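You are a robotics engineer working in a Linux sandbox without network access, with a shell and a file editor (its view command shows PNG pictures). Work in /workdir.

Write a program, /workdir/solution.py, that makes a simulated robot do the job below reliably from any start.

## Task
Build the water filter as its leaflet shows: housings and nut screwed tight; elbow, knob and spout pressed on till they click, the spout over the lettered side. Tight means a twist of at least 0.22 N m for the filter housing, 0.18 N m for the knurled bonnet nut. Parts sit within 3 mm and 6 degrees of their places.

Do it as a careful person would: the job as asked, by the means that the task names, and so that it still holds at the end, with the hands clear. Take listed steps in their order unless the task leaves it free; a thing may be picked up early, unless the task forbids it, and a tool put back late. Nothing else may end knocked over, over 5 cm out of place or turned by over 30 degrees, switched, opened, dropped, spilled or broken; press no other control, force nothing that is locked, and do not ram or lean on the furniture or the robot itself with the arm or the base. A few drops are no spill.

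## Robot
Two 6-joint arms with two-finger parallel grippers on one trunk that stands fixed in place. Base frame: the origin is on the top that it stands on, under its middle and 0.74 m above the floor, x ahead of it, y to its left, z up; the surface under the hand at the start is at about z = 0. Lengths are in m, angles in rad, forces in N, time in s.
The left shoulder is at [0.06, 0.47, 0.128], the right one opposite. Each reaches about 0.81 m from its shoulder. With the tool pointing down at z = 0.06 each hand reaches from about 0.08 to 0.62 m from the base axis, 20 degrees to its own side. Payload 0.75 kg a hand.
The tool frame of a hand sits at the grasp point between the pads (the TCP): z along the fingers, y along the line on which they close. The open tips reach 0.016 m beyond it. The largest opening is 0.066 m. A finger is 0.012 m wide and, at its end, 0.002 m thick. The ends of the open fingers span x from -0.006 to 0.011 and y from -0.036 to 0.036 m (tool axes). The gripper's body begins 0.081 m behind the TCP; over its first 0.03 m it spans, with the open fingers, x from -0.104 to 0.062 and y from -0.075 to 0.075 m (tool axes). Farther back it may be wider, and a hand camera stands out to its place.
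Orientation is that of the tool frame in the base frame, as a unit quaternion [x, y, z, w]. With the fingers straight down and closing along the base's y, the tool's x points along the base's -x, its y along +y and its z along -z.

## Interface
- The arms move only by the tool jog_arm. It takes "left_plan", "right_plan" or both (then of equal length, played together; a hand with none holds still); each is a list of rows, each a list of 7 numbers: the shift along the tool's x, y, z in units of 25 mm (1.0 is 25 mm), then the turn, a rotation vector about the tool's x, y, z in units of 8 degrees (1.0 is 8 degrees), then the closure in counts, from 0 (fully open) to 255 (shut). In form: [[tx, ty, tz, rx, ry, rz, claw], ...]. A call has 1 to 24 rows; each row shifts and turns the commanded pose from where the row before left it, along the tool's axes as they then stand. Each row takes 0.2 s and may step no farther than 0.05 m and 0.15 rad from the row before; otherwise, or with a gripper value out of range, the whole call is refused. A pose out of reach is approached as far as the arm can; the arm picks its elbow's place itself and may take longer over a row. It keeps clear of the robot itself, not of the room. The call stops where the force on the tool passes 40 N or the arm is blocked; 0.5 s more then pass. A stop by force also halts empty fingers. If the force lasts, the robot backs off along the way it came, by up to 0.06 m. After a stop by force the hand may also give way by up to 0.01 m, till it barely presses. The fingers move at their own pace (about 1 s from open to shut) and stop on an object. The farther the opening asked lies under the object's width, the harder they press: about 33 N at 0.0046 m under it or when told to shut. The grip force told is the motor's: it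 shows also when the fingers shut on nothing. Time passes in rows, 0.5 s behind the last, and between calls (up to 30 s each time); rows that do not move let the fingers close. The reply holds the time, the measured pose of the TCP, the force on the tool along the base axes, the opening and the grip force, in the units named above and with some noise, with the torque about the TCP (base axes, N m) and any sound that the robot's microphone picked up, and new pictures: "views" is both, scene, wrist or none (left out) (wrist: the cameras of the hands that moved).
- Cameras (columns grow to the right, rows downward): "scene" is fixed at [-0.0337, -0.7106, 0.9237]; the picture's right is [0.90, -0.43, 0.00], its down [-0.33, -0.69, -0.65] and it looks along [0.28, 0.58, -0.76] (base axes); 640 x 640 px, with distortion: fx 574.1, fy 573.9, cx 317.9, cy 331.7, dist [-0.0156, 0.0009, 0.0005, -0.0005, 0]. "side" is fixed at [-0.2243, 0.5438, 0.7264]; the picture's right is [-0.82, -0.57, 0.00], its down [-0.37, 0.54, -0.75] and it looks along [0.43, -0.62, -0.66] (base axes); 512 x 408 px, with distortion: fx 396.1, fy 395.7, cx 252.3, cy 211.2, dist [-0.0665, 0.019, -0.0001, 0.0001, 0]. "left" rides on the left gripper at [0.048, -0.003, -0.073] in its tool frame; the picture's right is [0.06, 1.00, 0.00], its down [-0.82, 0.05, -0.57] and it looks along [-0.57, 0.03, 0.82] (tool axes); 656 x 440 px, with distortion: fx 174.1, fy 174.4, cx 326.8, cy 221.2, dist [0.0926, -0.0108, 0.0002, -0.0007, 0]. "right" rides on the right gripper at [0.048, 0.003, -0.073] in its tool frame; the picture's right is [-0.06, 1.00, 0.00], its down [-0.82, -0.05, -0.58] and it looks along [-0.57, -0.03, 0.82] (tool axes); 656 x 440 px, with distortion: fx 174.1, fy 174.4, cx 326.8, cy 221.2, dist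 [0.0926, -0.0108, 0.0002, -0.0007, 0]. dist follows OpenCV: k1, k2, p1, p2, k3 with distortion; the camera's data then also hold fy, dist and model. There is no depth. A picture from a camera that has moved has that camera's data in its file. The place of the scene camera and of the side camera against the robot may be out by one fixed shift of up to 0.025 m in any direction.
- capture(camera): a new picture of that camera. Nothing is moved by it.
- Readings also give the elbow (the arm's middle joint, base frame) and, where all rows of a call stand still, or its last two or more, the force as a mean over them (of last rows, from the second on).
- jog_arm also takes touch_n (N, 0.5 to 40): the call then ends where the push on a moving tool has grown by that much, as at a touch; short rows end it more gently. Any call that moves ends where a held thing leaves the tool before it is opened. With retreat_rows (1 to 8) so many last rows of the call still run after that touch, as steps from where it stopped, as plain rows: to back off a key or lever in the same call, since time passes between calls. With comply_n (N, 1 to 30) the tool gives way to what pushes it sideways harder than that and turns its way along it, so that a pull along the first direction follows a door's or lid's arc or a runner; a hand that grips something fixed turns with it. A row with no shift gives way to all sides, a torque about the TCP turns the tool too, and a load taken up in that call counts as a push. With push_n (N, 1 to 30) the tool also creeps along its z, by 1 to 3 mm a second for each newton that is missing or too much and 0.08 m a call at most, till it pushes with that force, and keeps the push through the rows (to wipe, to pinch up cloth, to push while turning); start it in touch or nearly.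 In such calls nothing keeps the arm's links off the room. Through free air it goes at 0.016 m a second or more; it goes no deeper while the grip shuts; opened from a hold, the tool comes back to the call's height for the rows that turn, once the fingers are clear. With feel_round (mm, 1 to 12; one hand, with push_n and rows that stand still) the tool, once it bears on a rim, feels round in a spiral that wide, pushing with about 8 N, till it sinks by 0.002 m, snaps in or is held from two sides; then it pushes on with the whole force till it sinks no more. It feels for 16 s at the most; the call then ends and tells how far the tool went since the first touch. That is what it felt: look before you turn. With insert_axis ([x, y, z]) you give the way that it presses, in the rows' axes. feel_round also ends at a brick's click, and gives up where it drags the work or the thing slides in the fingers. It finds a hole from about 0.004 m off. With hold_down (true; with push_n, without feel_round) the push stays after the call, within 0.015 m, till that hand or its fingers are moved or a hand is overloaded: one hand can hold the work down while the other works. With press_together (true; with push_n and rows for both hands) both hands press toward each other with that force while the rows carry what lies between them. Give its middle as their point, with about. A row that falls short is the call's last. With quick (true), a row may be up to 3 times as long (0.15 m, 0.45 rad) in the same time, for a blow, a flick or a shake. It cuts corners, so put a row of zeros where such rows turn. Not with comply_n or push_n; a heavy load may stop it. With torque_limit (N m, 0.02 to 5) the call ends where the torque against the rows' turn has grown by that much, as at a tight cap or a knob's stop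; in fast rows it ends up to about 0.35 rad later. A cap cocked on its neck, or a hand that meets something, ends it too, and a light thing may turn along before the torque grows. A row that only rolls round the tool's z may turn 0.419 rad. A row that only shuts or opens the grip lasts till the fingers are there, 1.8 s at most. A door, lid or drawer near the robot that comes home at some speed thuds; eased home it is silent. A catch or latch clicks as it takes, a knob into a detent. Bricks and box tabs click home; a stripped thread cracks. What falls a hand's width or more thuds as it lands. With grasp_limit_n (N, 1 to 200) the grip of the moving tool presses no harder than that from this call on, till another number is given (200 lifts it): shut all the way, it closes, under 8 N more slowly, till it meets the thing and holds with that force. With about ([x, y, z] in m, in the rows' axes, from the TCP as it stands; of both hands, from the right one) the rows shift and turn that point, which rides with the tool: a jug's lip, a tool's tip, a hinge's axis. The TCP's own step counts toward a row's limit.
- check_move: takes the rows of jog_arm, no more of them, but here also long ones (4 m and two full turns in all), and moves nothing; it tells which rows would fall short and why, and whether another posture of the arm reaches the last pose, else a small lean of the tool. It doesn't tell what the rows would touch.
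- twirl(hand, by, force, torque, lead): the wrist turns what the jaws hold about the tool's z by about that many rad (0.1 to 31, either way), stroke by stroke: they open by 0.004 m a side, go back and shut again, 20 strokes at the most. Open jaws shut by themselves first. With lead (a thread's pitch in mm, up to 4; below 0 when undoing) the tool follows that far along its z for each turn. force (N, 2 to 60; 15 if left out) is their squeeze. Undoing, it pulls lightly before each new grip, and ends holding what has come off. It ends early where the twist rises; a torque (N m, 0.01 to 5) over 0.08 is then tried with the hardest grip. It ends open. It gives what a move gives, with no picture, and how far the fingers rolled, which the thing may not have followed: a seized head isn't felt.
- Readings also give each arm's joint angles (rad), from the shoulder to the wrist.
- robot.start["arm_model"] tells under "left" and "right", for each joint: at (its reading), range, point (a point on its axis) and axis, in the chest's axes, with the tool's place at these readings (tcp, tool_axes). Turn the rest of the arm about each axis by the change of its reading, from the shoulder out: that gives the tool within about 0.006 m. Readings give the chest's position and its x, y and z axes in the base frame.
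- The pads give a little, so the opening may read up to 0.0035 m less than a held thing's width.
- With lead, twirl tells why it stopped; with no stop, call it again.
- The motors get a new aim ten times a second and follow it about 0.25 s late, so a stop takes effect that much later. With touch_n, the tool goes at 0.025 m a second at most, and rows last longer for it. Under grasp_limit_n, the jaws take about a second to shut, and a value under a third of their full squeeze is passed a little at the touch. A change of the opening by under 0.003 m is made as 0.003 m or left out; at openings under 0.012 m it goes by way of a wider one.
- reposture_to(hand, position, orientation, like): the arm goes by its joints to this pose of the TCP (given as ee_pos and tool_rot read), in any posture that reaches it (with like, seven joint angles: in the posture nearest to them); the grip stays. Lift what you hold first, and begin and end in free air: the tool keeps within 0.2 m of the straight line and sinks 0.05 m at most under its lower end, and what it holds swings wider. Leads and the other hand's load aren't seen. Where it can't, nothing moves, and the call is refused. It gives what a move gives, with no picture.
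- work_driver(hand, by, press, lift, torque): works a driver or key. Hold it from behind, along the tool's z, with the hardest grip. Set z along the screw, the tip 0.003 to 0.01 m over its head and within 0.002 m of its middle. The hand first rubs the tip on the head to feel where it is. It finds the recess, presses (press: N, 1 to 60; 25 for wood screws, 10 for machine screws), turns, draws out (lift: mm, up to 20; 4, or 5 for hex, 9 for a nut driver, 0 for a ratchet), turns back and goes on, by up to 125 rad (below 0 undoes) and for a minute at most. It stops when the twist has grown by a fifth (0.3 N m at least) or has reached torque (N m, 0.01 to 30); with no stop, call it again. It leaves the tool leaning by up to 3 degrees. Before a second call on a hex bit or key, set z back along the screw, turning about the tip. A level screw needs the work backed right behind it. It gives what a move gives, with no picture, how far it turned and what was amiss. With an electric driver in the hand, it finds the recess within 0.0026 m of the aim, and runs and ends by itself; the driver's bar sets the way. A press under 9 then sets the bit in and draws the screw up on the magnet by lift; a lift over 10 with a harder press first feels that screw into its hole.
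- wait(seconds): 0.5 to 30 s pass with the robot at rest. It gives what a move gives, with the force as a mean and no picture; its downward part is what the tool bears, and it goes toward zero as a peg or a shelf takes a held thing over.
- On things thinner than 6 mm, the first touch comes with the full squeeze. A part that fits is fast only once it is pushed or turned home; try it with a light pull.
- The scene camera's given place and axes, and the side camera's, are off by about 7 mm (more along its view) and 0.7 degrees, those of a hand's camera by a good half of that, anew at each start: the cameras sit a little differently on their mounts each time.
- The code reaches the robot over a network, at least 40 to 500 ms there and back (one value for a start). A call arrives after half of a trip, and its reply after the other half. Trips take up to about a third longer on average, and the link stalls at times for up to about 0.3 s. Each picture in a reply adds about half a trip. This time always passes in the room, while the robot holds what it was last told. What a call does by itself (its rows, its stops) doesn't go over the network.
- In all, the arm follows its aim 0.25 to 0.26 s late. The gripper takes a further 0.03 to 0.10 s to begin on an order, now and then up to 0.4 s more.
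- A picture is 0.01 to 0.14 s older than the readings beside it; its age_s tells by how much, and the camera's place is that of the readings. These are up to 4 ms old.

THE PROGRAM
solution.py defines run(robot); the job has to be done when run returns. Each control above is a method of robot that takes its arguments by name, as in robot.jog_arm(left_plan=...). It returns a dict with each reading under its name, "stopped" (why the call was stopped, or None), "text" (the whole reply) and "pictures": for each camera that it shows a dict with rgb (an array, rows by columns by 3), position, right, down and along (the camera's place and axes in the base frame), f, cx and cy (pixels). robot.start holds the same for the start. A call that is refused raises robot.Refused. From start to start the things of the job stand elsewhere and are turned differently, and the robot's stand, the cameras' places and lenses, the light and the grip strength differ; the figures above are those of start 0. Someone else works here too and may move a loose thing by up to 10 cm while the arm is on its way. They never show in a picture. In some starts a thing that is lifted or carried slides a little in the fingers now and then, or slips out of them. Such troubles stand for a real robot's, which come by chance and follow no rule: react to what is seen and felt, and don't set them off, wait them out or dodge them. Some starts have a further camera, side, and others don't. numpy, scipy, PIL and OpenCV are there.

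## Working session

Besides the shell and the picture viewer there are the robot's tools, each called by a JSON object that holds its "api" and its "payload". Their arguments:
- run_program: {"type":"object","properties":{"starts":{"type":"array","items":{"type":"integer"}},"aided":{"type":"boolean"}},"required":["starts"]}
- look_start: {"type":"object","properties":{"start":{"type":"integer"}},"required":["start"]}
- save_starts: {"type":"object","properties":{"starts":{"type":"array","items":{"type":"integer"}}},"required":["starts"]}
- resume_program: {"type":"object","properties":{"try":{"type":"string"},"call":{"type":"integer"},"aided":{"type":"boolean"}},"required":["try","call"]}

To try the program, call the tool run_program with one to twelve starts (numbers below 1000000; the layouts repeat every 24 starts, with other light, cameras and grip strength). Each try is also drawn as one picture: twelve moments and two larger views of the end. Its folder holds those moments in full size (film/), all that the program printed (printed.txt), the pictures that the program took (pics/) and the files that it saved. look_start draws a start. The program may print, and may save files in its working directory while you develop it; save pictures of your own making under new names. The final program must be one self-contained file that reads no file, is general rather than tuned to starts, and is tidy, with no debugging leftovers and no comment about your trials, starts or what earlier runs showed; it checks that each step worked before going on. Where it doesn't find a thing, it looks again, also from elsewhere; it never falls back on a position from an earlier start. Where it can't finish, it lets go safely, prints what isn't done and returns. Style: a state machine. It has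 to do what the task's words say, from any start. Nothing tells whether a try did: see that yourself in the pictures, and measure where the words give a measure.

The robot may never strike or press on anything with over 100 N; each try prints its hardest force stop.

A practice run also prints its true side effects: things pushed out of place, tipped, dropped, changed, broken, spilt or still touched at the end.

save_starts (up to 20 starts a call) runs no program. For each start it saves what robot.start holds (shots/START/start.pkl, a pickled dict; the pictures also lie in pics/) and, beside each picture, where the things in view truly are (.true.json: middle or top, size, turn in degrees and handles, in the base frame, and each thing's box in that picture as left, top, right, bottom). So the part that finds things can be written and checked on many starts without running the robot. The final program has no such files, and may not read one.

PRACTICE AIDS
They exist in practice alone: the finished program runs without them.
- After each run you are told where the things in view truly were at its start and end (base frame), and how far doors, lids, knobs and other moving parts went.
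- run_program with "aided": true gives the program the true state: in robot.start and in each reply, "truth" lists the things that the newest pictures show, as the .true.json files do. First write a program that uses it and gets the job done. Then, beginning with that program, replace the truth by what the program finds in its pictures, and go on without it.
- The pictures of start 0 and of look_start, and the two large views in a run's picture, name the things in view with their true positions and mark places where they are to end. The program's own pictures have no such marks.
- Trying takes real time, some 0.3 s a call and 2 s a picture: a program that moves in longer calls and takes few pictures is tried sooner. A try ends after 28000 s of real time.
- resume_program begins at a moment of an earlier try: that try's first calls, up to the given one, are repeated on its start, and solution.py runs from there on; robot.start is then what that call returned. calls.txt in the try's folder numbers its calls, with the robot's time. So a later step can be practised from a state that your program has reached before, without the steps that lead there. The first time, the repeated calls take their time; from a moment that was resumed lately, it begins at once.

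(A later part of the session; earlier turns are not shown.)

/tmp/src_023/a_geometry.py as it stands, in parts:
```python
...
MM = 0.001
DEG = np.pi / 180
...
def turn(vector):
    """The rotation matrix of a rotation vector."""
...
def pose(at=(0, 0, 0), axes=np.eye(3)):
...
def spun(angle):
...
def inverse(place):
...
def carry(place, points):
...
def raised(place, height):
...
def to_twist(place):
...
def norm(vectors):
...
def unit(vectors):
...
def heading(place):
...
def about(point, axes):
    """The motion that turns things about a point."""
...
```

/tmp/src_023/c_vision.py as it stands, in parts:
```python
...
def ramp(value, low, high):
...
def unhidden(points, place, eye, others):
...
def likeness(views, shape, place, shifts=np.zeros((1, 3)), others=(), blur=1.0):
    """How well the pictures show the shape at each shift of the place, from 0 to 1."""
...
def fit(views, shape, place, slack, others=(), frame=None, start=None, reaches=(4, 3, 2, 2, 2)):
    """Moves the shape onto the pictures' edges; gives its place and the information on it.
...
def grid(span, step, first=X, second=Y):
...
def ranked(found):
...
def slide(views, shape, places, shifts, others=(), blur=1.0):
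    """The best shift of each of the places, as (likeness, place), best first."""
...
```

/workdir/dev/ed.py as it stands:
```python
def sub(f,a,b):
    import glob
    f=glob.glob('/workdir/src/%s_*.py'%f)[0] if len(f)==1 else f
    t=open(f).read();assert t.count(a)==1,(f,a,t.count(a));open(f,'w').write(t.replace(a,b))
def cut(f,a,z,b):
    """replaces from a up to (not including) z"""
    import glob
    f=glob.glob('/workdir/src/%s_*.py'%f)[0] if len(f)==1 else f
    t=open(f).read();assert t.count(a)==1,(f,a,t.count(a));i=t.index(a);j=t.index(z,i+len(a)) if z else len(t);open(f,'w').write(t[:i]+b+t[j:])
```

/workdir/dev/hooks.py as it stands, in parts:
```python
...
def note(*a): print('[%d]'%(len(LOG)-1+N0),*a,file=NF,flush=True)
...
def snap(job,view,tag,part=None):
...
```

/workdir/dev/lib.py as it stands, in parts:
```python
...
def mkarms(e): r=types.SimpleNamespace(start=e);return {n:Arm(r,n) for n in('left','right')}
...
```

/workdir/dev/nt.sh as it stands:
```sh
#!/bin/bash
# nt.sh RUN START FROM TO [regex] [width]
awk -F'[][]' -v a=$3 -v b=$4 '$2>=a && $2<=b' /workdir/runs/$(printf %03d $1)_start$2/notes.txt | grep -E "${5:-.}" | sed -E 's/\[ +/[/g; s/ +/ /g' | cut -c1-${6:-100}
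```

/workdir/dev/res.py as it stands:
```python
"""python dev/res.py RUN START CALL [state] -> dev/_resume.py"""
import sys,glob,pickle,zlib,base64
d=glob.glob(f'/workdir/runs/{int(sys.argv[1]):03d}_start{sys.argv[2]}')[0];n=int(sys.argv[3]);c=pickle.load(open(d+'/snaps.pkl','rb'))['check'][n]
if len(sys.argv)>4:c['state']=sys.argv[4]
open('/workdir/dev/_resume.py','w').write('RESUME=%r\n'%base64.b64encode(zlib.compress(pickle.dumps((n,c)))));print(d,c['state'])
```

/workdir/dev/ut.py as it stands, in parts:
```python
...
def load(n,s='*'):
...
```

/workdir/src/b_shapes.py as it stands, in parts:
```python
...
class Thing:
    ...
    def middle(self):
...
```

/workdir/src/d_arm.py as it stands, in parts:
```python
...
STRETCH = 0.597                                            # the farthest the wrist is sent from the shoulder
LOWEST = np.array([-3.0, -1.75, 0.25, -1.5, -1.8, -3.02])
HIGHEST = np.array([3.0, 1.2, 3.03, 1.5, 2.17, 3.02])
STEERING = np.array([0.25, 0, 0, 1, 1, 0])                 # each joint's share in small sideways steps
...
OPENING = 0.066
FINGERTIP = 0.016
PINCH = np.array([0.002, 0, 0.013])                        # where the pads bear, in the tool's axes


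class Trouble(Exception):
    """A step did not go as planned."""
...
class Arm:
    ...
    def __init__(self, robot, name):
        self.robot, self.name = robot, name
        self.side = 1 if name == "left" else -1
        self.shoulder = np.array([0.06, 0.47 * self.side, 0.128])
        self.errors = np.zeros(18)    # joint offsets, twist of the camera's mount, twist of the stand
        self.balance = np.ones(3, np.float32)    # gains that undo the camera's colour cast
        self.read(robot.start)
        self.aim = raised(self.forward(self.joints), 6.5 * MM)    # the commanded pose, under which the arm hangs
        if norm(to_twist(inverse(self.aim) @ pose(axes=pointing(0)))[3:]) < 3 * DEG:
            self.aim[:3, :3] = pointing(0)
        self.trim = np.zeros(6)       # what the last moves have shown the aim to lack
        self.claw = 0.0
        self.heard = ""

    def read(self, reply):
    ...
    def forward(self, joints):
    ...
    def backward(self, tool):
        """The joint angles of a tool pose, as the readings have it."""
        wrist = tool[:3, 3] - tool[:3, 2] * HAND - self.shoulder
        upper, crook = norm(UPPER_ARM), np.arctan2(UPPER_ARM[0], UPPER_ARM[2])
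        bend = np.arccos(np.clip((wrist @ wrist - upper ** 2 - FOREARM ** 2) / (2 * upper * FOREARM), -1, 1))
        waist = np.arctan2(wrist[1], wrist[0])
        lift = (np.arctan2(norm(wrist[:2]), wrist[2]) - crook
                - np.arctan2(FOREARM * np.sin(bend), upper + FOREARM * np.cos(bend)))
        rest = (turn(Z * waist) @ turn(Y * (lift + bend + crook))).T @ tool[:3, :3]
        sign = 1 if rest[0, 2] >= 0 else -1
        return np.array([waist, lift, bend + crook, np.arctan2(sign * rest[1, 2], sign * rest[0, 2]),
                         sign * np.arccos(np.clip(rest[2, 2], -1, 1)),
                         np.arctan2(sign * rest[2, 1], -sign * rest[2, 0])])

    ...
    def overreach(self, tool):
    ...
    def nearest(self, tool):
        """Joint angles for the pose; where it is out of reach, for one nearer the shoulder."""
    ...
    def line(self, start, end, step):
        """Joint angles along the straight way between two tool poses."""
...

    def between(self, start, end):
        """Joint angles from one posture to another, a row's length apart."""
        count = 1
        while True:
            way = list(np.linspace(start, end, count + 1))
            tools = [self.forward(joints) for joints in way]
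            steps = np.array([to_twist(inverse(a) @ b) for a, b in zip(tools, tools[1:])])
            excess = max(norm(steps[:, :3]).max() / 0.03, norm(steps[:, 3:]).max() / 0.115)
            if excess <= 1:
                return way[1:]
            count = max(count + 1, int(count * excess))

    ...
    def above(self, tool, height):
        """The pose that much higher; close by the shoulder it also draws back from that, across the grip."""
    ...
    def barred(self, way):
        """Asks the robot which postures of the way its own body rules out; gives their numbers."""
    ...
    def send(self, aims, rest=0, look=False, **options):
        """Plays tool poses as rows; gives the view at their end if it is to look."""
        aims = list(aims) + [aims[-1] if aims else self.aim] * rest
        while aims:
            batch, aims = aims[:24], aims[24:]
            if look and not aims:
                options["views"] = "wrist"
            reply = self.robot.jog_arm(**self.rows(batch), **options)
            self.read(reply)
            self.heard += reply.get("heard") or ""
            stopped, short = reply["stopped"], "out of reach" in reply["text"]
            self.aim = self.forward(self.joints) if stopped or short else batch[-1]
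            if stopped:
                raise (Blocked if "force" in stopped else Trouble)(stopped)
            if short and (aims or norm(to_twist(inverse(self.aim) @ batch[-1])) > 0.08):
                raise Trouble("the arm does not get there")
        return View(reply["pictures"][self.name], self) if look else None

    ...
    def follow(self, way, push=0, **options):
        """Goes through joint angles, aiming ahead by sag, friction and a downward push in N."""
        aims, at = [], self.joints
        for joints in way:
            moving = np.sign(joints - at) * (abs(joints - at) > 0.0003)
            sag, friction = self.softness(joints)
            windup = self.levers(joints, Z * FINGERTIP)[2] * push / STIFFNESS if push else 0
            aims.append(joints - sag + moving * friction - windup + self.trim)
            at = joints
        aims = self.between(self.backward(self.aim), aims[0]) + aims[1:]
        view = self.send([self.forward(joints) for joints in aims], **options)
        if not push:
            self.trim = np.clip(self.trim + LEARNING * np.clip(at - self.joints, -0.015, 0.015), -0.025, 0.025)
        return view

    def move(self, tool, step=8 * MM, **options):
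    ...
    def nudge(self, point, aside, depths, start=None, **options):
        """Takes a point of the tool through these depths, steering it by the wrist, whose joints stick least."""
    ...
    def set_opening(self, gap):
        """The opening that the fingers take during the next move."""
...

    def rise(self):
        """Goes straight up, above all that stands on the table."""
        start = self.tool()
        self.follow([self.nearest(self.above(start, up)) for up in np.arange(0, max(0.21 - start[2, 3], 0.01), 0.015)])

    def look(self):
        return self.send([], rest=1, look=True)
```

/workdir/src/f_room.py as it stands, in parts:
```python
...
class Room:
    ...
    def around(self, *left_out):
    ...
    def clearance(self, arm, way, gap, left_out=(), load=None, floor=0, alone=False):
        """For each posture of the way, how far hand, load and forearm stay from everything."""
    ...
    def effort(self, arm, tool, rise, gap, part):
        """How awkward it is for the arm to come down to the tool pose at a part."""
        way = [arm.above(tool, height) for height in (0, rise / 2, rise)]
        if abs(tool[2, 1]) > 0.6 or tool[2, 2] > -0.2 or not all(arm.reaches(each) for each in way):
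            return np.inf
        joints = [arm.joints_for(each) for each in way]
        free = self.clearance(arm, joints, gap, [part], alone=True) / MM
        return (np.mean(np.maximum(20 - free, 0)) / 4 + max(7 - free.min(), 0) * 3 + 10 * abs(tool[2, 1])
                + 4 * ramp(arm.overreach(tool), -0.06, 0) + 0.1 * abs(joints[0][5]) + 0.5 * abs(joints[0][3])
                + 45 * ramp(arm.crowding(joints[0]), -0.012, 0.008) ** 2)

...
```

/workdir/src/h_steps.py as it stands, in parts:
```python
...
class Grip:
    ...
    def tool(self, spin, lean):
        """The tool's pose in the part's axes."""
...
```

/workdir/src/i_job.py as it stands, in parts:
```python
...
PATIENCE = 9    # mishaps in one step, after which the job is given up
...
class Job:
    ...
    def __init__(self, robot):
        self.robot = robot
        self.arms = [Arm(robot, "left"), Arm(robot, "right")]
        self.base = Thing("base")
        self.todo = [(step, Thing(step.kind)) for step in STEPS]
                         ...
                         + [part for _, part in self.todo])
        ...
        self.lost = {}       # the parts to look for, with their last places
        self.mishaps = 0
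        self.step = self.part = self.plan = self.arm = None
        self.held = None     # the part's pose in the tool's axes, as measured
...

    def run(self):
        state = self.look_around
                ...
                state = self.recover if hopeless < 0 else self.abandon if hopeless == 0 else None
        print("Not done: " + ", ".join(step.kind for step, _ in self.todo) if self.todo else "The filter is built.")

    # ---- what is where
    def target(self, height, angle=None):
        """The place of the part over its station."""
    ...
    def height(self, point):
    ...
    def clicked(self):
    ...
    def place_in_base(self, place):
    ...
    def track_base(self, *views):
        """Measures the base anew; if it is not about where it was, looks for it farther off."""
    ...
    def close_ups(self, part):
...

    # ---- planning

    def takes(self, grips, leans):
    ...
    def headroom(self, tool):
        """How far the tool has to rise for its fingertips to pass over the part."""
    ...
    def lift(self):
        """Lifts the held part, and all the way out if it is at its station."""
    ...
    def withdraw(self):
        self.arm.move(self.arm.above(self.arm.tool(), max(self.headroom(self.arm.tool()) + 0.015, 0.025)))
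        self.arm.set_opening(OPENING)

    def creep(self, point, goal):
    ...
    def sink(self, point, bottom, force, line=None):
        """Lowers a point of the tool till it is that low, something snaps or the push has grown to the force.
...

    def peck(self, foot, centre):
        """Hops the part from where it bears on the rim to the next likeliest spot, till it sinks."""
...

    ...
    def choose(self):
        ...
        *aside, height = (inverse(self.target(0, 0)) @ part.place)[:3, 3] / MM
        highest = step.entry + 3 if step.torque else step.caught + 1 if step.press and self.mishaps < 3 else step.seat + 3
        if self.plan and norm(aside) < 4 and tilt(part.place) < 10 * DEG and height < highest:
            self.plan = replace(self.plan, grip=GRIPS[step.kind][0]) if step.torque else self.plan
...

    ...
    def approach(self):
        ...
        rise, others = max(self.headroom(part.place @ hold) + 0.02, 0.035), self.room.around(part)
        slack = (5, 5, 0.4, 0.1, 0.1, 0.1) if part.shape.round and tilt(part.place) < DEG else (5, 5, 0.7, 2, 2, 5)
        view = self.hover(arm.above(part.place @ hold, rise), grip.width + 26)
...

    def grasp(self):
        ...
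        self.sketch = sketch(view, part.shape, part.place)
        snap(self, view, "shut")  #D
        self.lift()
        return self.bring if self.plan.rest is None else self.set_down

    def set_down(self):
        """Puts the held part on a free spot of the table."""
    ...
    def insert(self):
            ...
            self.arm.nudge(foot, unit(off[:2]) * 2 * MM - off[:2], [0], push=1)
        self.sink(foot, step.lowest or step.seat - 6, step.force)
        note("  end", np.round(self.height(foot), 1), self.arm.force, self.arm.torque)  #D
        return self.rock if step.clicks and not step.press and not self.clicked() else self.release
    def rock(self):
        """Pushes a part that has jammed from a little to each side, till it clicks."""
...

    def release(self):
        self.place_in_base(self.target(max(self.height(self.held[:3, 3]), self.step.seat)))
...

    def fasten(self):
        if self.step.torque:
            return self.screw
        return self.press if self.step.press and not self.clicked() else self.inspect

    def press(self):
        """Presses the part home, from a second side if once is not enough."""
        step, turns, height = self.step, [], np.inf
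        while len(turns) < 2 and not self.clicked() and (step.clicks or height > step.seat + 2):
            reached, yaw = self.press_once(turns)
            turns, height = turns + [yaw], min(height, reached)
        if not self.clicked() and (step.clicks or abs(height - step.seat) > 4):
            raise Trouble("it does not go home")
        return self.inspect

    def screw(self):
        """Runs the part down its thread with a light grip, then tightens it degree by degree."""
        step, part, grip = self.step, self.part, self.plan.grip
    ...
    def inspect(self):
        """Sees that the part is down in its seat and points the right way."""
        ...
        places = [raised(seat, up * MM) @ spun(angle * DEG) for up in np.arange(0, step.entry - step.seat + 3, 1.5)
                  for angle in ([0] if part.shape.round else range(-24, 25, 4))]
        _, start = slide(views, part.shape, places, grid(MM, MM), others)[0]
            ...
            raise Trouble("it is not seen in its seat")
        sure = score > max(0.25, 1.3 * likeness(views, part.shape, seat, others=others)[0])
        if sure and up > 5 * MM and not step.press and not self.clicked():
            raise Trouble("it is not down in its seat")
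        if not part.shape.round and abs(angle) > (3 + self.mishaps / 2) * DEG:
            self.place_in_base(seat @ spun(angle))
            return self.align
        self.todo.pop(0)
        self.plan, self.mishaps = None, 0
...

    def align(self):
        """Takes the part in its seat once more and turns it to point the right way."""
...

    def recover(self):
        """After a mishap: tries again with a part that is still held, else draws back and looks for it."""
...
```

```bash
cd /workdir && cp -r src /tmp/src_029 && cd dev && python - <<'E'
from ed import *
# ---- arm
sub('d','''HIGHEST = np.array([3.0, 1.2, 3.03, 1.5, 2.17, 3.02])''','''HIGHEST = np.array([3.0, 1.2, 3.03, 1.46, 2.17, 3.02])''')
sub('d','''0.25, -1.5, -1.8''','''0.25, -1.46, -1.8''')
sub('d','''        self.read(robot.start)
''','''        self.joints = np.ones(6)
        self.read(robot.start)
''')
sub('d','''        sign = 1 if rest[0, 2] >= 0 else -1
''','''        sign = np.copysign(1, rest[0, 2] + 0.1 * abs(rest[1, 2]) * np.sign(self.joints[4]))    # of the wrist's bend
''')
sub('d','''    def between(self, start, end):''','''    def between(self, start, end, pace=1.0):''')
sub('d','''norm(steps[:, 3:]).max() / 0.115)
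''','''norm(steps[:, 3:]).max() / 0.115) / pace
''')
sub('d','''        aims = self.between(self.backward(self.aim), aims[0]) + aims[1:]
''','''        aims = [q for a, b in zip([self.backward(self.aim)] + aims, aims) for q in self.between(a, b, 1.25)]
''')
sub('d','''            stopped, short = reply["stopped"], "out of reach" in reply["text"]
            self.aim = self.forward(self.joints) if stopped or short else batch[-1]
            if stopped:
                raise (Blocked if "force" in stopped else Trouble)(stopped)
            if short and (aims''','''            stopped, self.short = reply["stopped"], "out of reach" in reply["text"]
            self.aim = self.forward(self.joints) if stopped or self.short else batch[-1]
            if stopped:
                raise (Blocked if "force" in stopped else Trouble)(stopped)
            if self.short and (aims''')
sub('d','''        if not push:
            self.trim''','''        if not push and not self.short:
            self.trim''')
sub('d','''        self.claw = 0.0
''','''        self.short = False            # whether the last move fell short of its aim
        self.claw = 0.0
''')
cut('d','''    def rise(self):''','''    def look(self):''','''    def rise(self):
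        """Goes up above all that stands on the table, slanting away from the shoulder if it has to."""
        start, self.trim = self.tool(), np.zeros(6)
        outward = unit((start[:3, 3] - self.shoulder) * [1, 1, 0])
        ways = [[self.nearest(self.above(pose(outward * slant * min(up, 0.04)) @ start, up))
                 for up in np.arange(0.01, max(0.21 - start[2, 3], 0.02), 0.015)] for slant in (0, 0.3, 1)]
        self.follow(next((way for way in ways if not self.barred(way)), ways[0]))

''')
sub('d','''PINCH = np.array([0.002, 0, 0.013])                        # where the pads bear, in the tool's axes
''','''PINCH = np.array([0.002, 0, 0.013])                        # where the pads bear, in the tool's axes
EYE = np.array([0.048, 0, -0.073])                         # the hand's camera
''')
# ---- room
sub('f','''        return (np.mean(np.maximum(20 - free, 0)) / 4 + max(7 - free.min(), 0) * 3 + 10 * abs(tool[2, 1])
                + 4 * ramp(arm.overreach(tool), -0.06, 0) + 0.1 * abs(joints[0][5]) + 0.5 * abs(joints[0][3])
''','''        seen = unhidden(PINCH + np.outer((0, 0.01), X), tool, carry(tool, EYE), [
            thing for thing in self.around(part) if thing.middle()[2] > tool[2, 3]])
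        roll = max(abs(each[3]) for each in joints)
        return (np.mean(np.maximum(20 - free, 0)) / 4 + max(7 - free.min(), 0) * 3 + 10 * abs(tool[2, 1])
                + 4 * ramp(arm.overreach(tool), -0.06, 0) + 0.1 * abs(joints[0][5]) + 3 * sum(~seen)
                + 0.5 * roll + 12 * ramp(roll, 1.15, 1.45) ** 2
''')
# ---- job
sub('i','''        self.arm.move(self.arm.above(self.arm.tool(), max(self.headroom(self.arm.tool()) + 0.015, 0.025)))
        self.arm.set_opening(OPENING)
''','''        """Takes the open fingers up off the part, first backing out from under it if it overhangs them."""
        arm, start, ways = self.arm, self.arm.tool(), []
        for back in (0, 0.015, 0.03):
            corner = start @ pose(-Z * back)
            end = arm.above(corner, max(self.headroom(corner) + 0.015, 0.025))
            way = arm.line(start, corner, 8 * MM) * bool(back) + arm.line(corner, end, 8 * MM)
            ways.append((np.minimum(self.room.clearance(arm, way, arm.gap), -2 * MM).min() - back / 10, way))
        arm.follow(ways[0][1] if self.part.shape.round else ranked(ways)[0][1])
        arm.set_opening(OPENING)
''')
sub('i','''        highest = step.entry + 3 if step.torque else step.caught + 1 if step.press and self.mishaps < 3 else step.seat + 3
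''','''        pressed = (step.press or step.clicks) and self.mishaps < 3
        highest = step.entry + 3 if step.torque else step.caught + 1 if pressed else step.seat + 3
''')
sub('i','''else (5, 5, 0.7, 2, 2, 5)''','''else (5, 5, 0.4, 0.5, 0.5, 3)''')
sub('i','''        snap(self, view, "shut")  #D
        self.lift()
''','''        snap(self, view, "shut")  #D
        if part in self.fitted:
            return self.push_home
        self.lift()
''')
cut('i','''        self.sink(foot, step.lowest or step.seat - 6, step.force)
''','''    def release(self):''','''        if self.part.shape.round:
            self.sink(foot, step.lowest or step.seat - 6, step.force)
        else:    # it cannot be turned once it has clicked, so it is left loose till its direction has been seen
            self.rock(step.seat + 4.5)
        note("  end", np.round(self.height(foot), 1), self.arm.force, self.arm.torque)  #D
        return self.release

    def push_home(self):
        """Turns the part that stands loose in its seat to point the right way, then pushes it till it clicks."""
        angle = heading(self.fitted.pop(self.part))
        centre = self.target(0)[:3, 3]
        self.arm.follow([self.arm.nearest(about(centre, turn(Z * -angle * share)) @ self.arm.tool())
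                         for share in np.linspace(0, 1, int(abs(angle) / 0.1) + 2)[1:]], push=0.1)
        if abs(angle) < 15 * DEG:
            self.rock(self.step.seat - 6)
        else:
            self.mishaps += 1
        return self.release

''')
sub('i','''    def peck(self, foot, centre):''','''    def rock(self, bottom):
        """Pushes the held part till it is that low or clicks, from a little to each side if it jams."""
        foot, centre = self.held[:3, 3], self.target(0)[:3, 3]
        for aside in np.array([0 * X, X, Y, -X, -Y, 0 * X]) * 2.5 * MM:
            if self.sink(foot, bottom, self.step.force) < bottom + 1.5 or self.clicked():
                return
            self.arm.nudge(foot, (centre + aside - carry(self.arm.tool(), foot))[:2], [0, 0], push=2)
        raise Trouble("it jams")

    def peck(self, foot, centre):''')
sub('i','''        return self.press if self.step.press and not self.clicked() else self.inspect
''','''        return self.press if self.step.press and self.part.shape.round and not self.clicked() else self.inspect
''')
cut('i','''        if not part.shape.round and abs(angle) > (3 + self.mishaps / 2) * DEG:''','''        self.todo.pop(0)''','''        if abs(angle) > 6 * DEG and not part.shape.round:
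            self.flaws.append(f"the {step.kind} does not point the right way")
''')
sub('i','''        sure = score > max(0.25''','''        if step.clicks and not self.clicked():
            self.place_in_base(place)
            return self.press if step.press and self.mishaps % 2 and abs(angle) < 3 * DEG else self.choose_grip
        sure = score > max(0.25''')
sub('i','''range(-24, 25, 4))]''','''range(-180, 180, 5))]''')
cut('i','''    def align(self):''','''    def recover(self):''','')
sub('i','''        self.mishaps = 0
        self.step =''','''        self.flaws = []      # what has gone wrong for good
        self.mishaps = 0
        self.step =''')
sub('i','''        print("Not done: " + ", ".join(step.kind for step, _ in self.todo) if self.todo else "The filter is built.")
''','''        undone = self.flaws + [step.kind for step, _ in self.todo]
        print("Not done: " + ", ".join(undone) if undone else "The filter is built.")
''')
E
cd .. && grep -n "def inspect" -A32 src/i_job.py
```

```text
605:    def inspect(self):
606-        """Sees that the part is down in its seat and points the right way."""
607-        step, part = self.step, self.part
608-        self.place_in_base(self.target(step.seat))
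609-        self.arm.set_opening(OPENING)
610-        views = [] if part.shape.round and step.kind != "check valve" and not self.mishaps else self.close_ups(part)
611-        views = views or [self.arm.look()]
612-        self.track_base(*views)
613-        seat, others = part.place, self.room.around(part)
614-        places = [raised(seat, up * MM) @ spun(angle * DEG) for up in np.arange(0, step.entry - step.seat + 3, 1.5)
615-                  for angle in ([0] if part.shape.round else range(-180, 180, 5))]
616-        _, start = slide(views, part.shape, places, grid(MM, MM), others)[0]
617-        place, _ = fit(views, part.shape, seat, (0.7, 0.7, 10, 1, 1, 10), others, start=start)
618-        score, (_, _, up, _, _, angle) = likeness(views, part.shape, place, others=others)[0], to_twist(inverse(seat) @ place)
619-        note("INSPECT", step.kind, round(score, 2), np.round(to_twist(inverse(seat) @ place) / np.repeat([MM, DEG], 3), 1), "at seat", likeness(views, part.shape, seat, others=others)); snap(self, views[-1], "after")  #D
620-        if score < 0.12 and step.kind != "check valve":
621-            raise Trouble("it is not seen in its seat")
622-        if step.clicks and not self.clicked():
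623-            self.place_in_base(place)
624-            return self.press if step.press and self.mishaps % 2 and abs(angle) < 3 * DEG else self.choose_grip
625-        sure = score > max(0.25, 1.3 * likeness(views, part.shape, seat, others=others)[0])
626-        if sure and up > 5 * MM and not step.press and not self.clicked():
627-            raise Trouble("it is not down in its seat")
628-        if abs(angle) > 6 * DEG and not part.shape.round:
629-            self.flaws.append(f"the {step.kind} does not point the right way")
630-        self.todo.pop(0)
631-        self.plan, self.mishaps = None, 0
632-        for arm in self.arms:
633-            arm.heard = ""
634-        return self.choose
635-
636-    def recover(self):
637-        """After a mishap: tries again with a part that is still held, else draws back and looks for it."""
```

```bash
cd /workdir/dev && python - <<'E'
from ed import *
cut('i','''    def inspect(self):''','''    def recover(self):''','''    def inspect(self):
        """Sees that the part is down in its seat and points the right way."""
        step, part = self.step, self.part
        place, sure = self.measure(not part.shape.round or step.kind == "check valve" or self.mishaps)
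        if sure and (place - part.place)[2, 3] > 5 * MM and not step.press and not self.clicked():
            raise Trouble("it is not down in its seat")
        if not part.shape.round and abs(heading(inverse(part.place) @ place)) > 6 * DEG:
            self.flaws.append(f"the {step.kind} does not point the right way")
        self.todo.pop(0)
        self.plan, self.mishaps = None, 0
        for arm in self.arms:
            arm.heard = ""
        return self.choose

''')
cut('i','''    def fasten(self):''','''    def press(self):''','''    def fasten(self):
        """Decides what the part in its seat still needs."""
        if self.step.torque:
            return self.screw
        if self.clicked():
            return self.inspect
        return self.sight if not self.part.shape.round else self.press if self.step.press else self.inspect

    def sight(self):
        """Measures which way the part points while it stands loose in its seat."""
        if self.mishaps >= PATIENCE:
            return self.finish
        self.place_in_base(self.measure(True)[0])
        straight = abs(heading(self.fitted[self.part])) < 3 * DEG
        return self.press if straight and self.step.press and self.mishaps % 3 == 2 else self.choose_grip

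''')
sub('i','''    # ---- planning
''','''    def measure(self, closely):
        """Where the part is seen at its station, and whether that is surely not in its seat."""
        step, part = self.step, self.part
        self.place_in_base(self.target(step.seat))
        self.arm.set_opening(OPENING)
        views = closely and self.close_ups(part) or [self.arm.look()]
        self.track_base(*views)
        seat, others = part.place, self.room.around(part)
        places = [raised(seat, up * MM) @ spun(angle * DEG) for up in np.arange(0, step.entry - step.seat + 3, 1.5)
                  for angle in ([0] if part.shape.round else range(-180, 180, 4))]
        _, start = slide(views, part.shape, places, grid(MM, MM), others)[0]
        if not part.shape.round:
            places = [start @ pose(axes=turn((vector + Z * angle) * DEG)) for vector in grid(6, 1.5) for angle in (-4, 0, 4)]
            _, start = slide(views, part.shape, places, grid(MM, MM), others)[0]
        place, _ = fit(views, part.shape, start, (0.7, 0.7, 10, 1, 1, 10), others)
        score, seated = (likeness(views, part.shape, each, others=others)[0] for each in (place, seat))
        note("INSPECT", step.kind, round(score, 2), np.round(to_twist(inverse(seat) @ place) / np.repeat([MM, DEG], 3), 1), "at seat", round(seated, 2)); snap(self, views[-1], "after")  #D
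        if score < 0.12 and step.kind != "check valve":
            raise Trouble("it is not seen in its seat")
        return place, score > max(0.25, 1.3 * seated)

    # ---- planning
''')
sub('i','''            self.rock(self.step.seat - 6)
        else:
            self.mishaps += 1
''','''            self.rock(self.step.seat - 6)
        self.mishaps += not self.clicked()
''')
E
cd .. && grep -n "== choose_grip spout" runs/029_start49/notes.txt | cut -c1-60; python dev/res.py 29 46 109 && cat > dev/_h.py <<'E'
def halt(job,name): return name=='choose' and (job.mishaps>3 or job.todo and job.todo[0][0].kind=='gasket')
E
python build.py dev dev/_resume.py dev/_h.py
```

```text
1027:[836] == choose_grip spout t 1272.1 real 2466 cpu 364 M
/workdir/runs/029_start46 choose_grip
2134 lines
```

{"api": "resume_program", "payload": {"try": "029_start46", "call": 109, "aided": true}}

```text
start 46: the program ran to its end; ended at 309 s after 57 calls; force stops 0; side effects: none; picture: runs/030_start46/film.png
truly, at the start (base frame, m): filter base middle [0.167, -0.046, 0.028], turned -71.0 degrees; green check valve middle [-0.013, 0.092, 0.006], turned -96.0 degrees; red gasket middle [-0.022, 0.292, 0.014], turned -85.0 degrees; pleated sediment cartridge middle [0.055, 0.174, 0.043], turned -99.0 degrees; cartridge stopper middle [0.206, -0.331, 0.024], turned -90.0 degrees; red gasket middle [-0.014, 0.2, 0.014], turned -85.0 degrees; carbon cartridge middle [0.163, 0.261, 0.043], turned -82.0 degrees; cartridge stopper middle [0.205, -0.381, 0.024], turned -90.0 degrees; brass valve core middle [0.13, -0.345, 0.023], turned -107.0 degrees; spout collar middle [0.036, -0.19, 0.008], turned -103.0 degrees; inlet elbow middle [0.206, -0.263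, 0.029], turned -90.0 degrees; filter housing middle [0.361, 0.166, 0.065], turned -63.0 degrees; filter housing middle [0.276, 0.274, 0.065], turned -56.0 degrees; knurled bonnet nut middle [0.294, -0.263, 0.007], turned -82.0 degrees; blue tap knob middle [0.28, -0.353, 0.012], turned -92.0 degrees; gooseneck spout middle [0.184, -0.436, 0.072], turned -90.0 degrees
truly, at the end (base frame, m): filter base middle [0.167, -0.046, 0.028], turned -71.0 degrees; red gasket middle [-0.022, 0.292, 0.014], turned -85.0 degrees; pleated sediment cartridge middle [0.055, 0.174, 0.043], turned -99.0 degrees; cartridge stopper middle [0.205, -0.331, 0.024], turned -90.0 degrees; red gasket middle [-0.014, 0.2, 0.014], turned -85.0 degrees; carbon cartridge middle [0.163, 0.261, 0.043], turned -82.0 degrees; cartridge stopper middle [0.205, -0.381, 0.024], turned -90.0 degrees; brass valve core middle [0.13, -0.345, 0.023], turned -107.0 degrees; spout collar middle [0.036, -0.19, 0.008], turned -103.0 degrees; inlet elbow middle [0.121, 0.088, 0.061], turned -71.0 degrees; filter housing middle [0.361, 0.166, 0.065], turned -63.0 degrees; filter housing middle [0.276, 0.274, 0.065], turned -56.0 degrees; knurled bonnet nut middle [0.294, -0.263, 0.007], turned -82.0 degrees; blue tap knob middle [0.28, -0.353, 0.012], turned -92.0 degrees; gooseneck spout middle [0.184, -0.436, 0.072], turned -90.0 degrees; water filter leaflet middle [0.451, -0.396, 0.133], turned -86.0 degrees
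```

```bash
cd /workdir && dev/nt.sh 30 46 120 200 '==|PLAN|sink|end|TRUE|INSPECT|TROUBLE|part moved' 105 | head -70; python dev/res.py 29 49 836 && python build.py dev dev/_resume.py dev/_h.py
```

```text
[120] == bring elbow t 222.3 real 144 cpu 1 MB 159
[121] travel 14 margin 0 ends [17. 20.]
[122] TRUE over [-143.9 -0.2 91. ] [0.073, 0.109] yaw -12.0 tilt 2 | mine [-143.6 -1.9 91.5] 0 | base [0.
[124] TRUE near [-142.3 1.4 81. ] [0.063, 0.099] yaw -12.0 tilt 2 | mine [-141.7 -0.9 81.7] 0 | base [0.1
[124] == insert elbow t 229.4 real 153 cpu 2 MB 187
[125] sink [1.3 -0.6 53.6] 0.1 [-1.8 -7.7 0. ] [0.29 0.07 -0.08]
[126] sink [0.2 -0.2 51.8] 0.1 [1.1 3.5 8. ] [-0.37 0.15 0.01]
[127] sink [0.4 -0.3 48.8] 0.1 [0.9 2. 4.6] [-0.3 0.08 0.01]
[128] sink [0.5 -0.3 48.6] 0.1 [-0.5 3. 4.6] [-0.29 0.13 0.02]
[129] sink [1. -0.7 46. ] 0.1 [1.3 5.4 3.4] [-0.31 0.08 0.02]
[129] end 45.8 [1.3 5.4 3.4] [-0.31 0.08 0.02]
[129] == release elbow t 235.2 real 159 cpu 2 MB 200
[132] TRUE free [-141.4 1.1 62. ] [0.044, 0.079] yaw -11.0 tilt 0 | mine [-141.7 0. 63.3] 0 | base [0.167
[132] == fasten elbow t 239.8 real 163 cpu 3 MB 204
[132] == sight elbow t 239.8 real 163 cpu 3 MB 204
[133] travel 26 margin 16 ends [28. 58.]
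[137] travel 16 margin 35 ends [58. 58.]
[140] travel 22 margin 15 ends [58. 38.]
[141] INSPECT elbow 0.41 [1.6 -1.3 1.1 -1.3 -1.4 -11.8] at seat 0.3
[141] TRUE after [-141.4 1.1 62. ] [0.044, 0.079] yaw -11.0 tilt 0 | mine [-141.7 0. 60.5] 0 | base [0.16
[141] == choose_grip elbow t 258.8 real 190 cpu 17 MB 221
[143] PLAN elbow left 1.0 tips 17 lean 0 yaws -83 -72 rest False
[143] == approach elbow t None real 198 cpu 18 MB 221
[144] travel 5 margin 9 ends [37. 32.]
[145] part moved [-0.2 0.2 -0. 5.1 7.1 6. ] [0.418]
[145] TRUE hover [-141.4 1.1 62. ] [0.044, 0.079] yaw -11.0 tilt 0 | mine [-140.4 0.8 61.5] 2 | base [0.1
[150] part moved [-0.6 0.6 0.1 4.5 13.1 7.3] [0.478]
[150] TRUE at [-141.4 1.1 62. ] [0.044, 0.079] yaw -11.0 tilt 0 | mine [-140.7 1.2 61.6] 1 | base [0.167,
[150] == grasp elbow t 282.2 real 204 cpu 18 MB 244
[151] TRUE shut [-141.4 1.1 62. ] [0.044, 0.079] yaw -12.0 tilt 0 | mine [-140.8 0.8 61.6] 1 | base [0.16
[151] == push_home elbow t 284.1 real 206 cpu 18 MB 244
[152] sink [1.1 -0.6 44.4] 0.1 [2.3 -13.1 0.7] [0.33 0.16 0.03]
[153] sink [1.2 -0.6 44.2] 0.1 [0.2 -3. 15.1] [0.48 -0.04 -0.03]
[154] sink [1.3 -0.5 44.2] 4.1 [0.2 -4.5 13. ] [0.39 0.05 0.01]
[155] sink [1.3 -0.5 44.2] 8.1 [0.6 -3. 17. ] [0.16 0.12 -0.02]
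[156] sink [1.3 -0.4 44.1] 12.1 [0.8 -4.1 22.2] [0.45 -0.04 -0.06]
[157] sink [1.1 -0.7 43. ] 16.1 [-0.3 -2.8 22.9] [0.41 -0.14 -0.06]
[157] == release elbow t 290.6 real 213 cpu 18 MB 244
[160] TRUE free [-141.7 0.1 61. ] [0.043, 0.078] yaw 0.0 tilt 0 | mine [-141.7 -0. 60.5] 0 | base [0.167,
[160] == fasten elbow t 295.6 real 218 cpu 18 MB 253
[160] == inspect elbow t 295.6 real 218 cpu 18 MB 253
[162] travel 20 margin 11 ends [34. 58.]
[165] travel 22 margin 16 ends [58. 39.]
[166] INSPECT elbow 0.39 [1.1 0.7 0.5 1.7 -0.3 -0.6] at seat 0.35
[166] TRUE after [-141.7 0.1 61. ] [0.043, 0.078] yaw 0.0 tilt 0 | mine [-141.7 -0. 60.5] 0 | base [0.167
[166] == choose elbow t 308.3 real 240 cpu 32 MB 264
/workdir/runs/029_start49 choose_grip
2134 lines
```

{"api": "resume_program", "payload": {"try": "029_start49", "call": 836, "aided": true}}

```text
start 49: the program ran to its end; ended at 1710 s after 218 calls; force stops 0; side effects: none; picture: runs/031_start49/film.png
truly, at the start (base frame, m): filter base middle [0.191, -0.062, 0.028], turned -106.0 degrees; green check valve middle [0.067, 0.09, 0.006], turned -59.0 degrees; red gasket middle [0.161, 0.307, 0.014], turned -90.0 degrees; pleated sediment cartridge middle [0.194, 0.138, 0.043], turned -72.0 degrees; cartridge stopper middle [0.279, -0.402, 0.024], turned -84.0 degrees; red gasket middle [0.161, 0.215, 0.014], turned -90.0 degrees; carbon cartridge middle [0.267, 0.283, 0.043], turned -129.0 degrees; cartridge stopper middle [0.281, -0.452, 0.024], turned -84.0 degrees; brass valve core middle [0.066, -0.356, 0.023], turned -72.0 degrees; spout collar middle [0.147, -0.288, 0.008], turned -127.0 degrees; inlet elbow middle [0.277, -0.335, 0.029], turned -95.0 degrees; filter housing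 middle [0.351, 0.129, 0.065], turned -122.0 degrees; filter housing middle [0.361, 0.291, 0.065], turned -73.0 degrees; knurled bonnet nut middle [0.347, -0.237, 0.007], turned -84.0 degrees; blue tap knob middle [0.352, -0.409, 0.012], turned -101.0 degrees; gooseneck spout middle [0.254, -0.479, 0.072], turned -101.0 degrees
truly, at the end (base frame, m): filter base middle [0.19, -0.064, 0.028], turned -106.0 degrees; red gasket middle [0.211, 0.009, 0.032], turned -49.0 degrees; pleated sediment cartridge middle [0.211, 0.009, 0.087], turned -14.0 degrees; cartridge stopper middle [0.187, -0.072, 0.131], turned -103.0 degrees; red gasket middle [0.188, -0.073, 0.032], turned -6.0 degrees; carbon cartridge middle [0.187, -0.072, 0.087], turned -131.0 degrees; cartridge stopper middle [0.211, 0.009, 0.131], turned 108.0 degrees; brass valve core middle [0.169, -0.135, 0.053], turned 154.0 degrees; spout collar middle [0.154, -0.189, 0.038], turned 95.0 degrees; inlet elbow middle [0.23, 0.072, 0.061], turned -108.0 degrees; filter housing middle [0.187, -0.072, 0.1], turned -160.0 degrees; filter housing middle [0.211, 0.009, 0.1], turned -80.0 degrees; knurled bonnet nut middle [0.169, -0.135, 0.05], turned -49.0 degrees; blue tap knob middle [0.169, -0.135, 0.078], turned -30.0 degrees; gooseneck spout middle [0.33, -0.095, 0.011], turned -44.0 degrees; gasket rest middle [0.158, 0.265, 0.006], turned -93.0 degrees
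spout, grasp: the fingers did not close on it
spout, insert: it does not go in
spout, insert: it does not go in
spout, insert: it does not go in
```

```bash
cd /workdir && dev/nt.sh 31 49 836 960 '==|PLAN|sink|end|TRUE|INSPECT|TROUBLE|part moved|hold|peck|gap|pinch|STUDY' 112 | head -90
```

```text
[836] == choose_grip spout t 1272.1 real 1499 cpu 2 MB 102
[840] PLAN spout right 9.5 tips 39.5 lean -68 yaws 102 87 rest False
[840] == approach spout t None real 1506 cpu 6 MB 103
[841] travel 12 margin 2 ends [58. 21.]
[842] part moved [-0.1 0.2 0.6 6.1 1.1 -0.9] [0.454]
[842] TRUE hover [359.9 141.7 23. ] [-0.015, 0.06] yaw -73.0 tilt 98 | mine [361.2 144.1 22.9] 99 | base [0.19, 
[851] part moved [-0.2 0.7 0.6 9.3 10.1 -4.1] [0.491]
[851] TRUE at [359.9 141.7 23. ] [-0.015, 0.06] yaw -73.0 tilt 98 | mine [360.8 143.7 23.2] 99 | base [0.19, -0.
[857] == grasp spout t 1293.6 real 1519 cpu 6 MB 157
[858] gap 0.0166
[858] TROUBLE the fingers did not close on it
[858] == recover spout t 1294.8 real 1520 cpu 6 MB 157
[864] == choose spout t 1300.9 real 1525 cpu 6 MB 157
[864] == search spout t 1300.9 real 1525 cpu 6 MB 157
[866] travel 34 margin 13 ends [58. 37.]
[870] travel 18 margin 11 ends [44. 42.]
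[873] travel 18 margin 9 ends [49. 37.]
[876] travel 33 margin 35 ends [58. 58.]
[880] travel 18 margin 35 ends [58. 58.]
[883] travel 18 margin 35 ends [58. 58.]
[886] travel 36 margin 35 ends [58. 58.]
[890] travel 18 margin 35 ends [58. 58.]
[893] travel 18 margin 35 ends [58. 58.]
[894] STUDY spout 0.41 (array([218., -450., 24.]), 97)
[894] TRUE studied [361.1 141. 23. ] [-0.015, 0.06] yaw -74.0 tilt 98 | mine [361.6 143.4 24.1] 97 | base [0.19,
[894] == choose spout t 1418.2 real 1742 cpu 152 MB 230
[894] == scrutinise spout t 1418.2 real 1742 cpu 152 MB 230
[896] travel 36 margin 35 ends [58. 58.]
[900] travel 18 margin 35 ends [58. 58.]
[903] travel 18 margin 35 ends [58. 58.]
[904] STUDY spout 0.4 (array([219., -450., 23.]), 97)
[904] TRUE studied [361.1 141. 23. ] [-0.015, 0.06] yaw -74.0 tilt 98 | mine [361.4 143.9 23.6] 97 | base [0.19,
[904] == choose_grip spout t 1467.4 real 1812 cpu 185 MB 232
[906] PLAN spout right 6.3 tips 39.5 lean 45 yaws -68 -77 rest False
[906] == approach spout t None real 1832 cpu 188 MB 232
[908] travel 40 margin 17 ends [58. 40.]
[910] part moved [-0.2 1.4 1. 10. 1.4 -1.2] [0.499]
[910] TRUE hover [361.1 141. 23. ] [-0.015, 0.06] yaw -74.0 tilt 98 | mine [360.3 144. 23.6] 98 | base [0.19, -0
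[919] part moved [-0.1 0.2 -0.1 -2.1 0.5 3.3] [0.477]
[919] TRUE at [361.1 141. 23. ] [-0.015, 0.06] yaw -74.0 tilt 98 | mine [360.2 144.3 23.7] 98 | base [0.19, -0.0
[925] == grasp spout t 1521.2 real 1854 cpu 189 MB 232
[926] gap 0.0099
[926] pinch [0.2 -2.5 10.3] gap 0.0099
[926] TRUE shut [359.3 143.6 23. ] [-0.014, 0.06] yaw -70.0 tilt 97 | mine [358.8 146.4 23.6] 98 | base [0.19, -
[927] == bring spout t 1524.4 real 1858 cpu 189 MB 232
[930] travel 23 margin 2 ends [23. 20.]
[931] hold [0.1 0.2 1. 0.1 -0.9 -1. ] [0.45 0.44] gap 0.0099
[931] TRUE over [132.4 -19.2 128. ] [0.063, 0.194] yaw -2.0 tilt 2 | mine [132.7 -19.1 128. ] 1 | base [0.19, -0
[933] hold [-0.4 0.3 1.2 0.2 -0.9 -1. ] [0.46 0.42] gap 0.0099
[933] TRUE near [133.7 -19.9 117. ] [0.052, 0.182] yaw -3.0 tilt 2 | mine [133. -20. 117.2] 2 | base [0.19, -0.0
[933] == insert spout t 1533.1 real 1870 cpu 190 MB 239
[939] sink [4.4 1.5 47.6] 0.1 [-0.5 -4. -0.7] [-0.02 0.22 0.27]
[940] sink [3.4 1.5 47.4] 0.1 [-1.3 -2.5 3.5] [0.27 0.31 0.17]
[941] peck [-0.9 -0.2 48. ] [1.5 0.9 47.4] [1. -2. 8.4]
[942] peck [-0.9 -0.2 48. ] [0.6 0.5 47.2] [0.1 -1.4 6.4]
[943] peck [-0.9 -0.2 48. ] [0.9 -0.1 47.1] [0.8 0.1 4.5]
[944] peck [-0.9 -0.2 48. ] [0.1 0.3 47.3] [1.1 -0.5 4.9]
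[945] peck [-0.9 -0.2 48. ] [-0.4 0.2 47.6] [1.4 0. 5.5]
[946] peck [-1.7 -0.5 48. ] [-0.5 -1.3 48.4] [0.2 0. 4.2]
[947] peck [-1.7 -0.5 48. ] [-1.1 0.6 48.3] [1.1 -1.5 4.6]
[948] peck [-1.9 -0.5 48. ] [-1.2 0.7 48.2] [1.7 -1. 3.7]
[949] peck [-2.1 -0.6 48. ] [-1. -0.6 49. ] [1.3 -0.6 4.5]
[950] peck [-2.4 -0.7 48. ] [-1.5 -0.3 48.8] [0.8 -1.1 3.9]
[951] peck [-2.8 -0.8 48. ] [-1.7 -0.7 49.4] [0.5 -1.5 4.8]
[952] peck [-3.2 -0.7 48. ] [-2.6 -0.1 49.9] [0.8 -0.5 4.4]
[953] peck [-2.9 -1.6 48. ] [-2.2 -1.3 49.9] [0.9 -0.1 4.2]
[954] peck [-3.6 -1.1 48. ] [-1.9 -0.1 49.9] [2.3 -1.7 3.3]
[955] peck [-3.8 -1.1 48. ] [-2.2 -0.8 50.9] [0.5 0.1 4.2]
[956] peck [-3.9 -0.9 48. ] [-2.6 -0.4 50.4] [0.4 -0.5 3.7]
[957] peck [1. -1.5 48. ] [2.1 -1.6 47.4] [0.8 -0.9 6. ]
[958] peck [-4. -1.2 48. ] [-3.4 -0.7 50. ] [0.8 -0.5 4.7]
[959] peck [-0. 1.9 48. ] [0.6 1.5 47.2] [0.9 -1.2 6.8]
[960] peck [0.5 -1.6 48. ] [1.9 -0.8 47.7] [1.4 -0.9 5.3]
```

```bash
cd /workdir/dev && export OMP_NUM_THREADS=1 OPENBLAS_NUM_THREADS=1 && ./nt.sh 31 49 933 942 '.' 200 | head -22; ./nt.sh 31 49 843 858 'creep|SAID' 170 | head -8;  ./nt.sh 31 49 912 926 'creep|SAID' 170 | head -8; python - <<'E'
from lib import *
L=load('31','49');A=mkarms(L[0]);a=A['right']
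for i in (851,857,919,925,933,939,955):
    a.read(L[i-836]);print(i,np.round(a.joints,2),np.round(a.forward(a.joints)[:3,3]*1000),round(a.overreach(a.forward(a.joints))*1000))
E
python sn.py 31 49 'spout (at|shut|near)' 1 400 3
```

```text
[933] hold [-0.4 0.3 1.2 0.2 -0.9 -1. ] [0.46 0.42] gap 0.0099
[933] base moved [0.1 0. -0.2 -0.2 0.2 3.9] [0.485]
[933] TRUE near [133.7 -19.9 117. ] [0.052, 0.182] yaw -3.0 tilt 2 | mine [133. -20. 117.2] 2 | base [0.19, -0.064] -106.0
[933] == insert spout t 1533.1 real 1870 cpu 190 MB 239
[933] creep [0.4 5. -5.4]
[934] creep [0.8 4.9 -0.7]
[935] creep [0.5 5. -0.2]
[936] creep [0.1 5.3 0.8]
[937] creep [0.2 4.8 0.3]
[938] creep [0.4 4.6 0.3]
[939] sink [4.4 1.5 47.6] 0.1 [-0.5 -4. -0.7] [-0.02 0.22 0.27]
[940] sink [3.4 1.5 47.4] 0.1 [-1.3 -2.5 3.5] [0.27 0.31 0.17]
[941] peck [-0.9 -0.2 48. ] [1.5 0.9 47.4] [1. -2. 8.4]
[942] peck [-0.9 -0.2 48. ] [0.6 0.5 47.2] [0.1 -1.4 6.4]
[844] creep [-0.9 0.1 -7.7]
[845] creep [-1.5 0.4 -2. ]
[846] creep [-1.5 0.4 -1.9]
[847] creep [-1.5 0.4 -1.9]
[848] creep [-1.5 0.4 -1.9]
[849] creep [-1.5 0.4 -1.9]
[851] creep [-1.6 1.1 -1.6]
[852] creep [-1.6 1.1 -1.6]
[912] creep [-1.5 5.9 -11.7]
[913] creep [-2. 3. -2.1]
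[914] creep [-1.7 2.8 1.8]
[915] creep [-1.8 1.7 3.2]
[916] creep [-2.1 1.1 3.5]
[917] creep [-2.1 1.1 3.5]
[919] creep [-2.4 0.2 3.3]
[920] creep [-2.5 0.2 3.2]
851 [ 0.76 -0.29  2.69 -0.74  0.98 -0.64] [ 253. -441.   46.] -403
857 [ 0.76 -0.29  2.69 -0.74  0.98 -0.64] [ 253. -441.   46.] -403
919 [ 0.88  0.02  2.57 -0.79  1.19  2.61] [ 257. -438.   40.] -370
925 [ 0.88  0.02  2.57 -0.79  1.19  2.61] [ 257. -438.   40.] -370
933 [ 0.86 -0.39  2.64  1.1   0.66  1.38] [ 148. -200.   97.] -390
939 [ 0.86 -0.37  2.65  1.13  0.63  1.46] [ 152. -199.   91.] -392
955 [ 0.86 -0.36  2.65  1.21  0.62  1.45] [ 153. -194.   93.] -394
```

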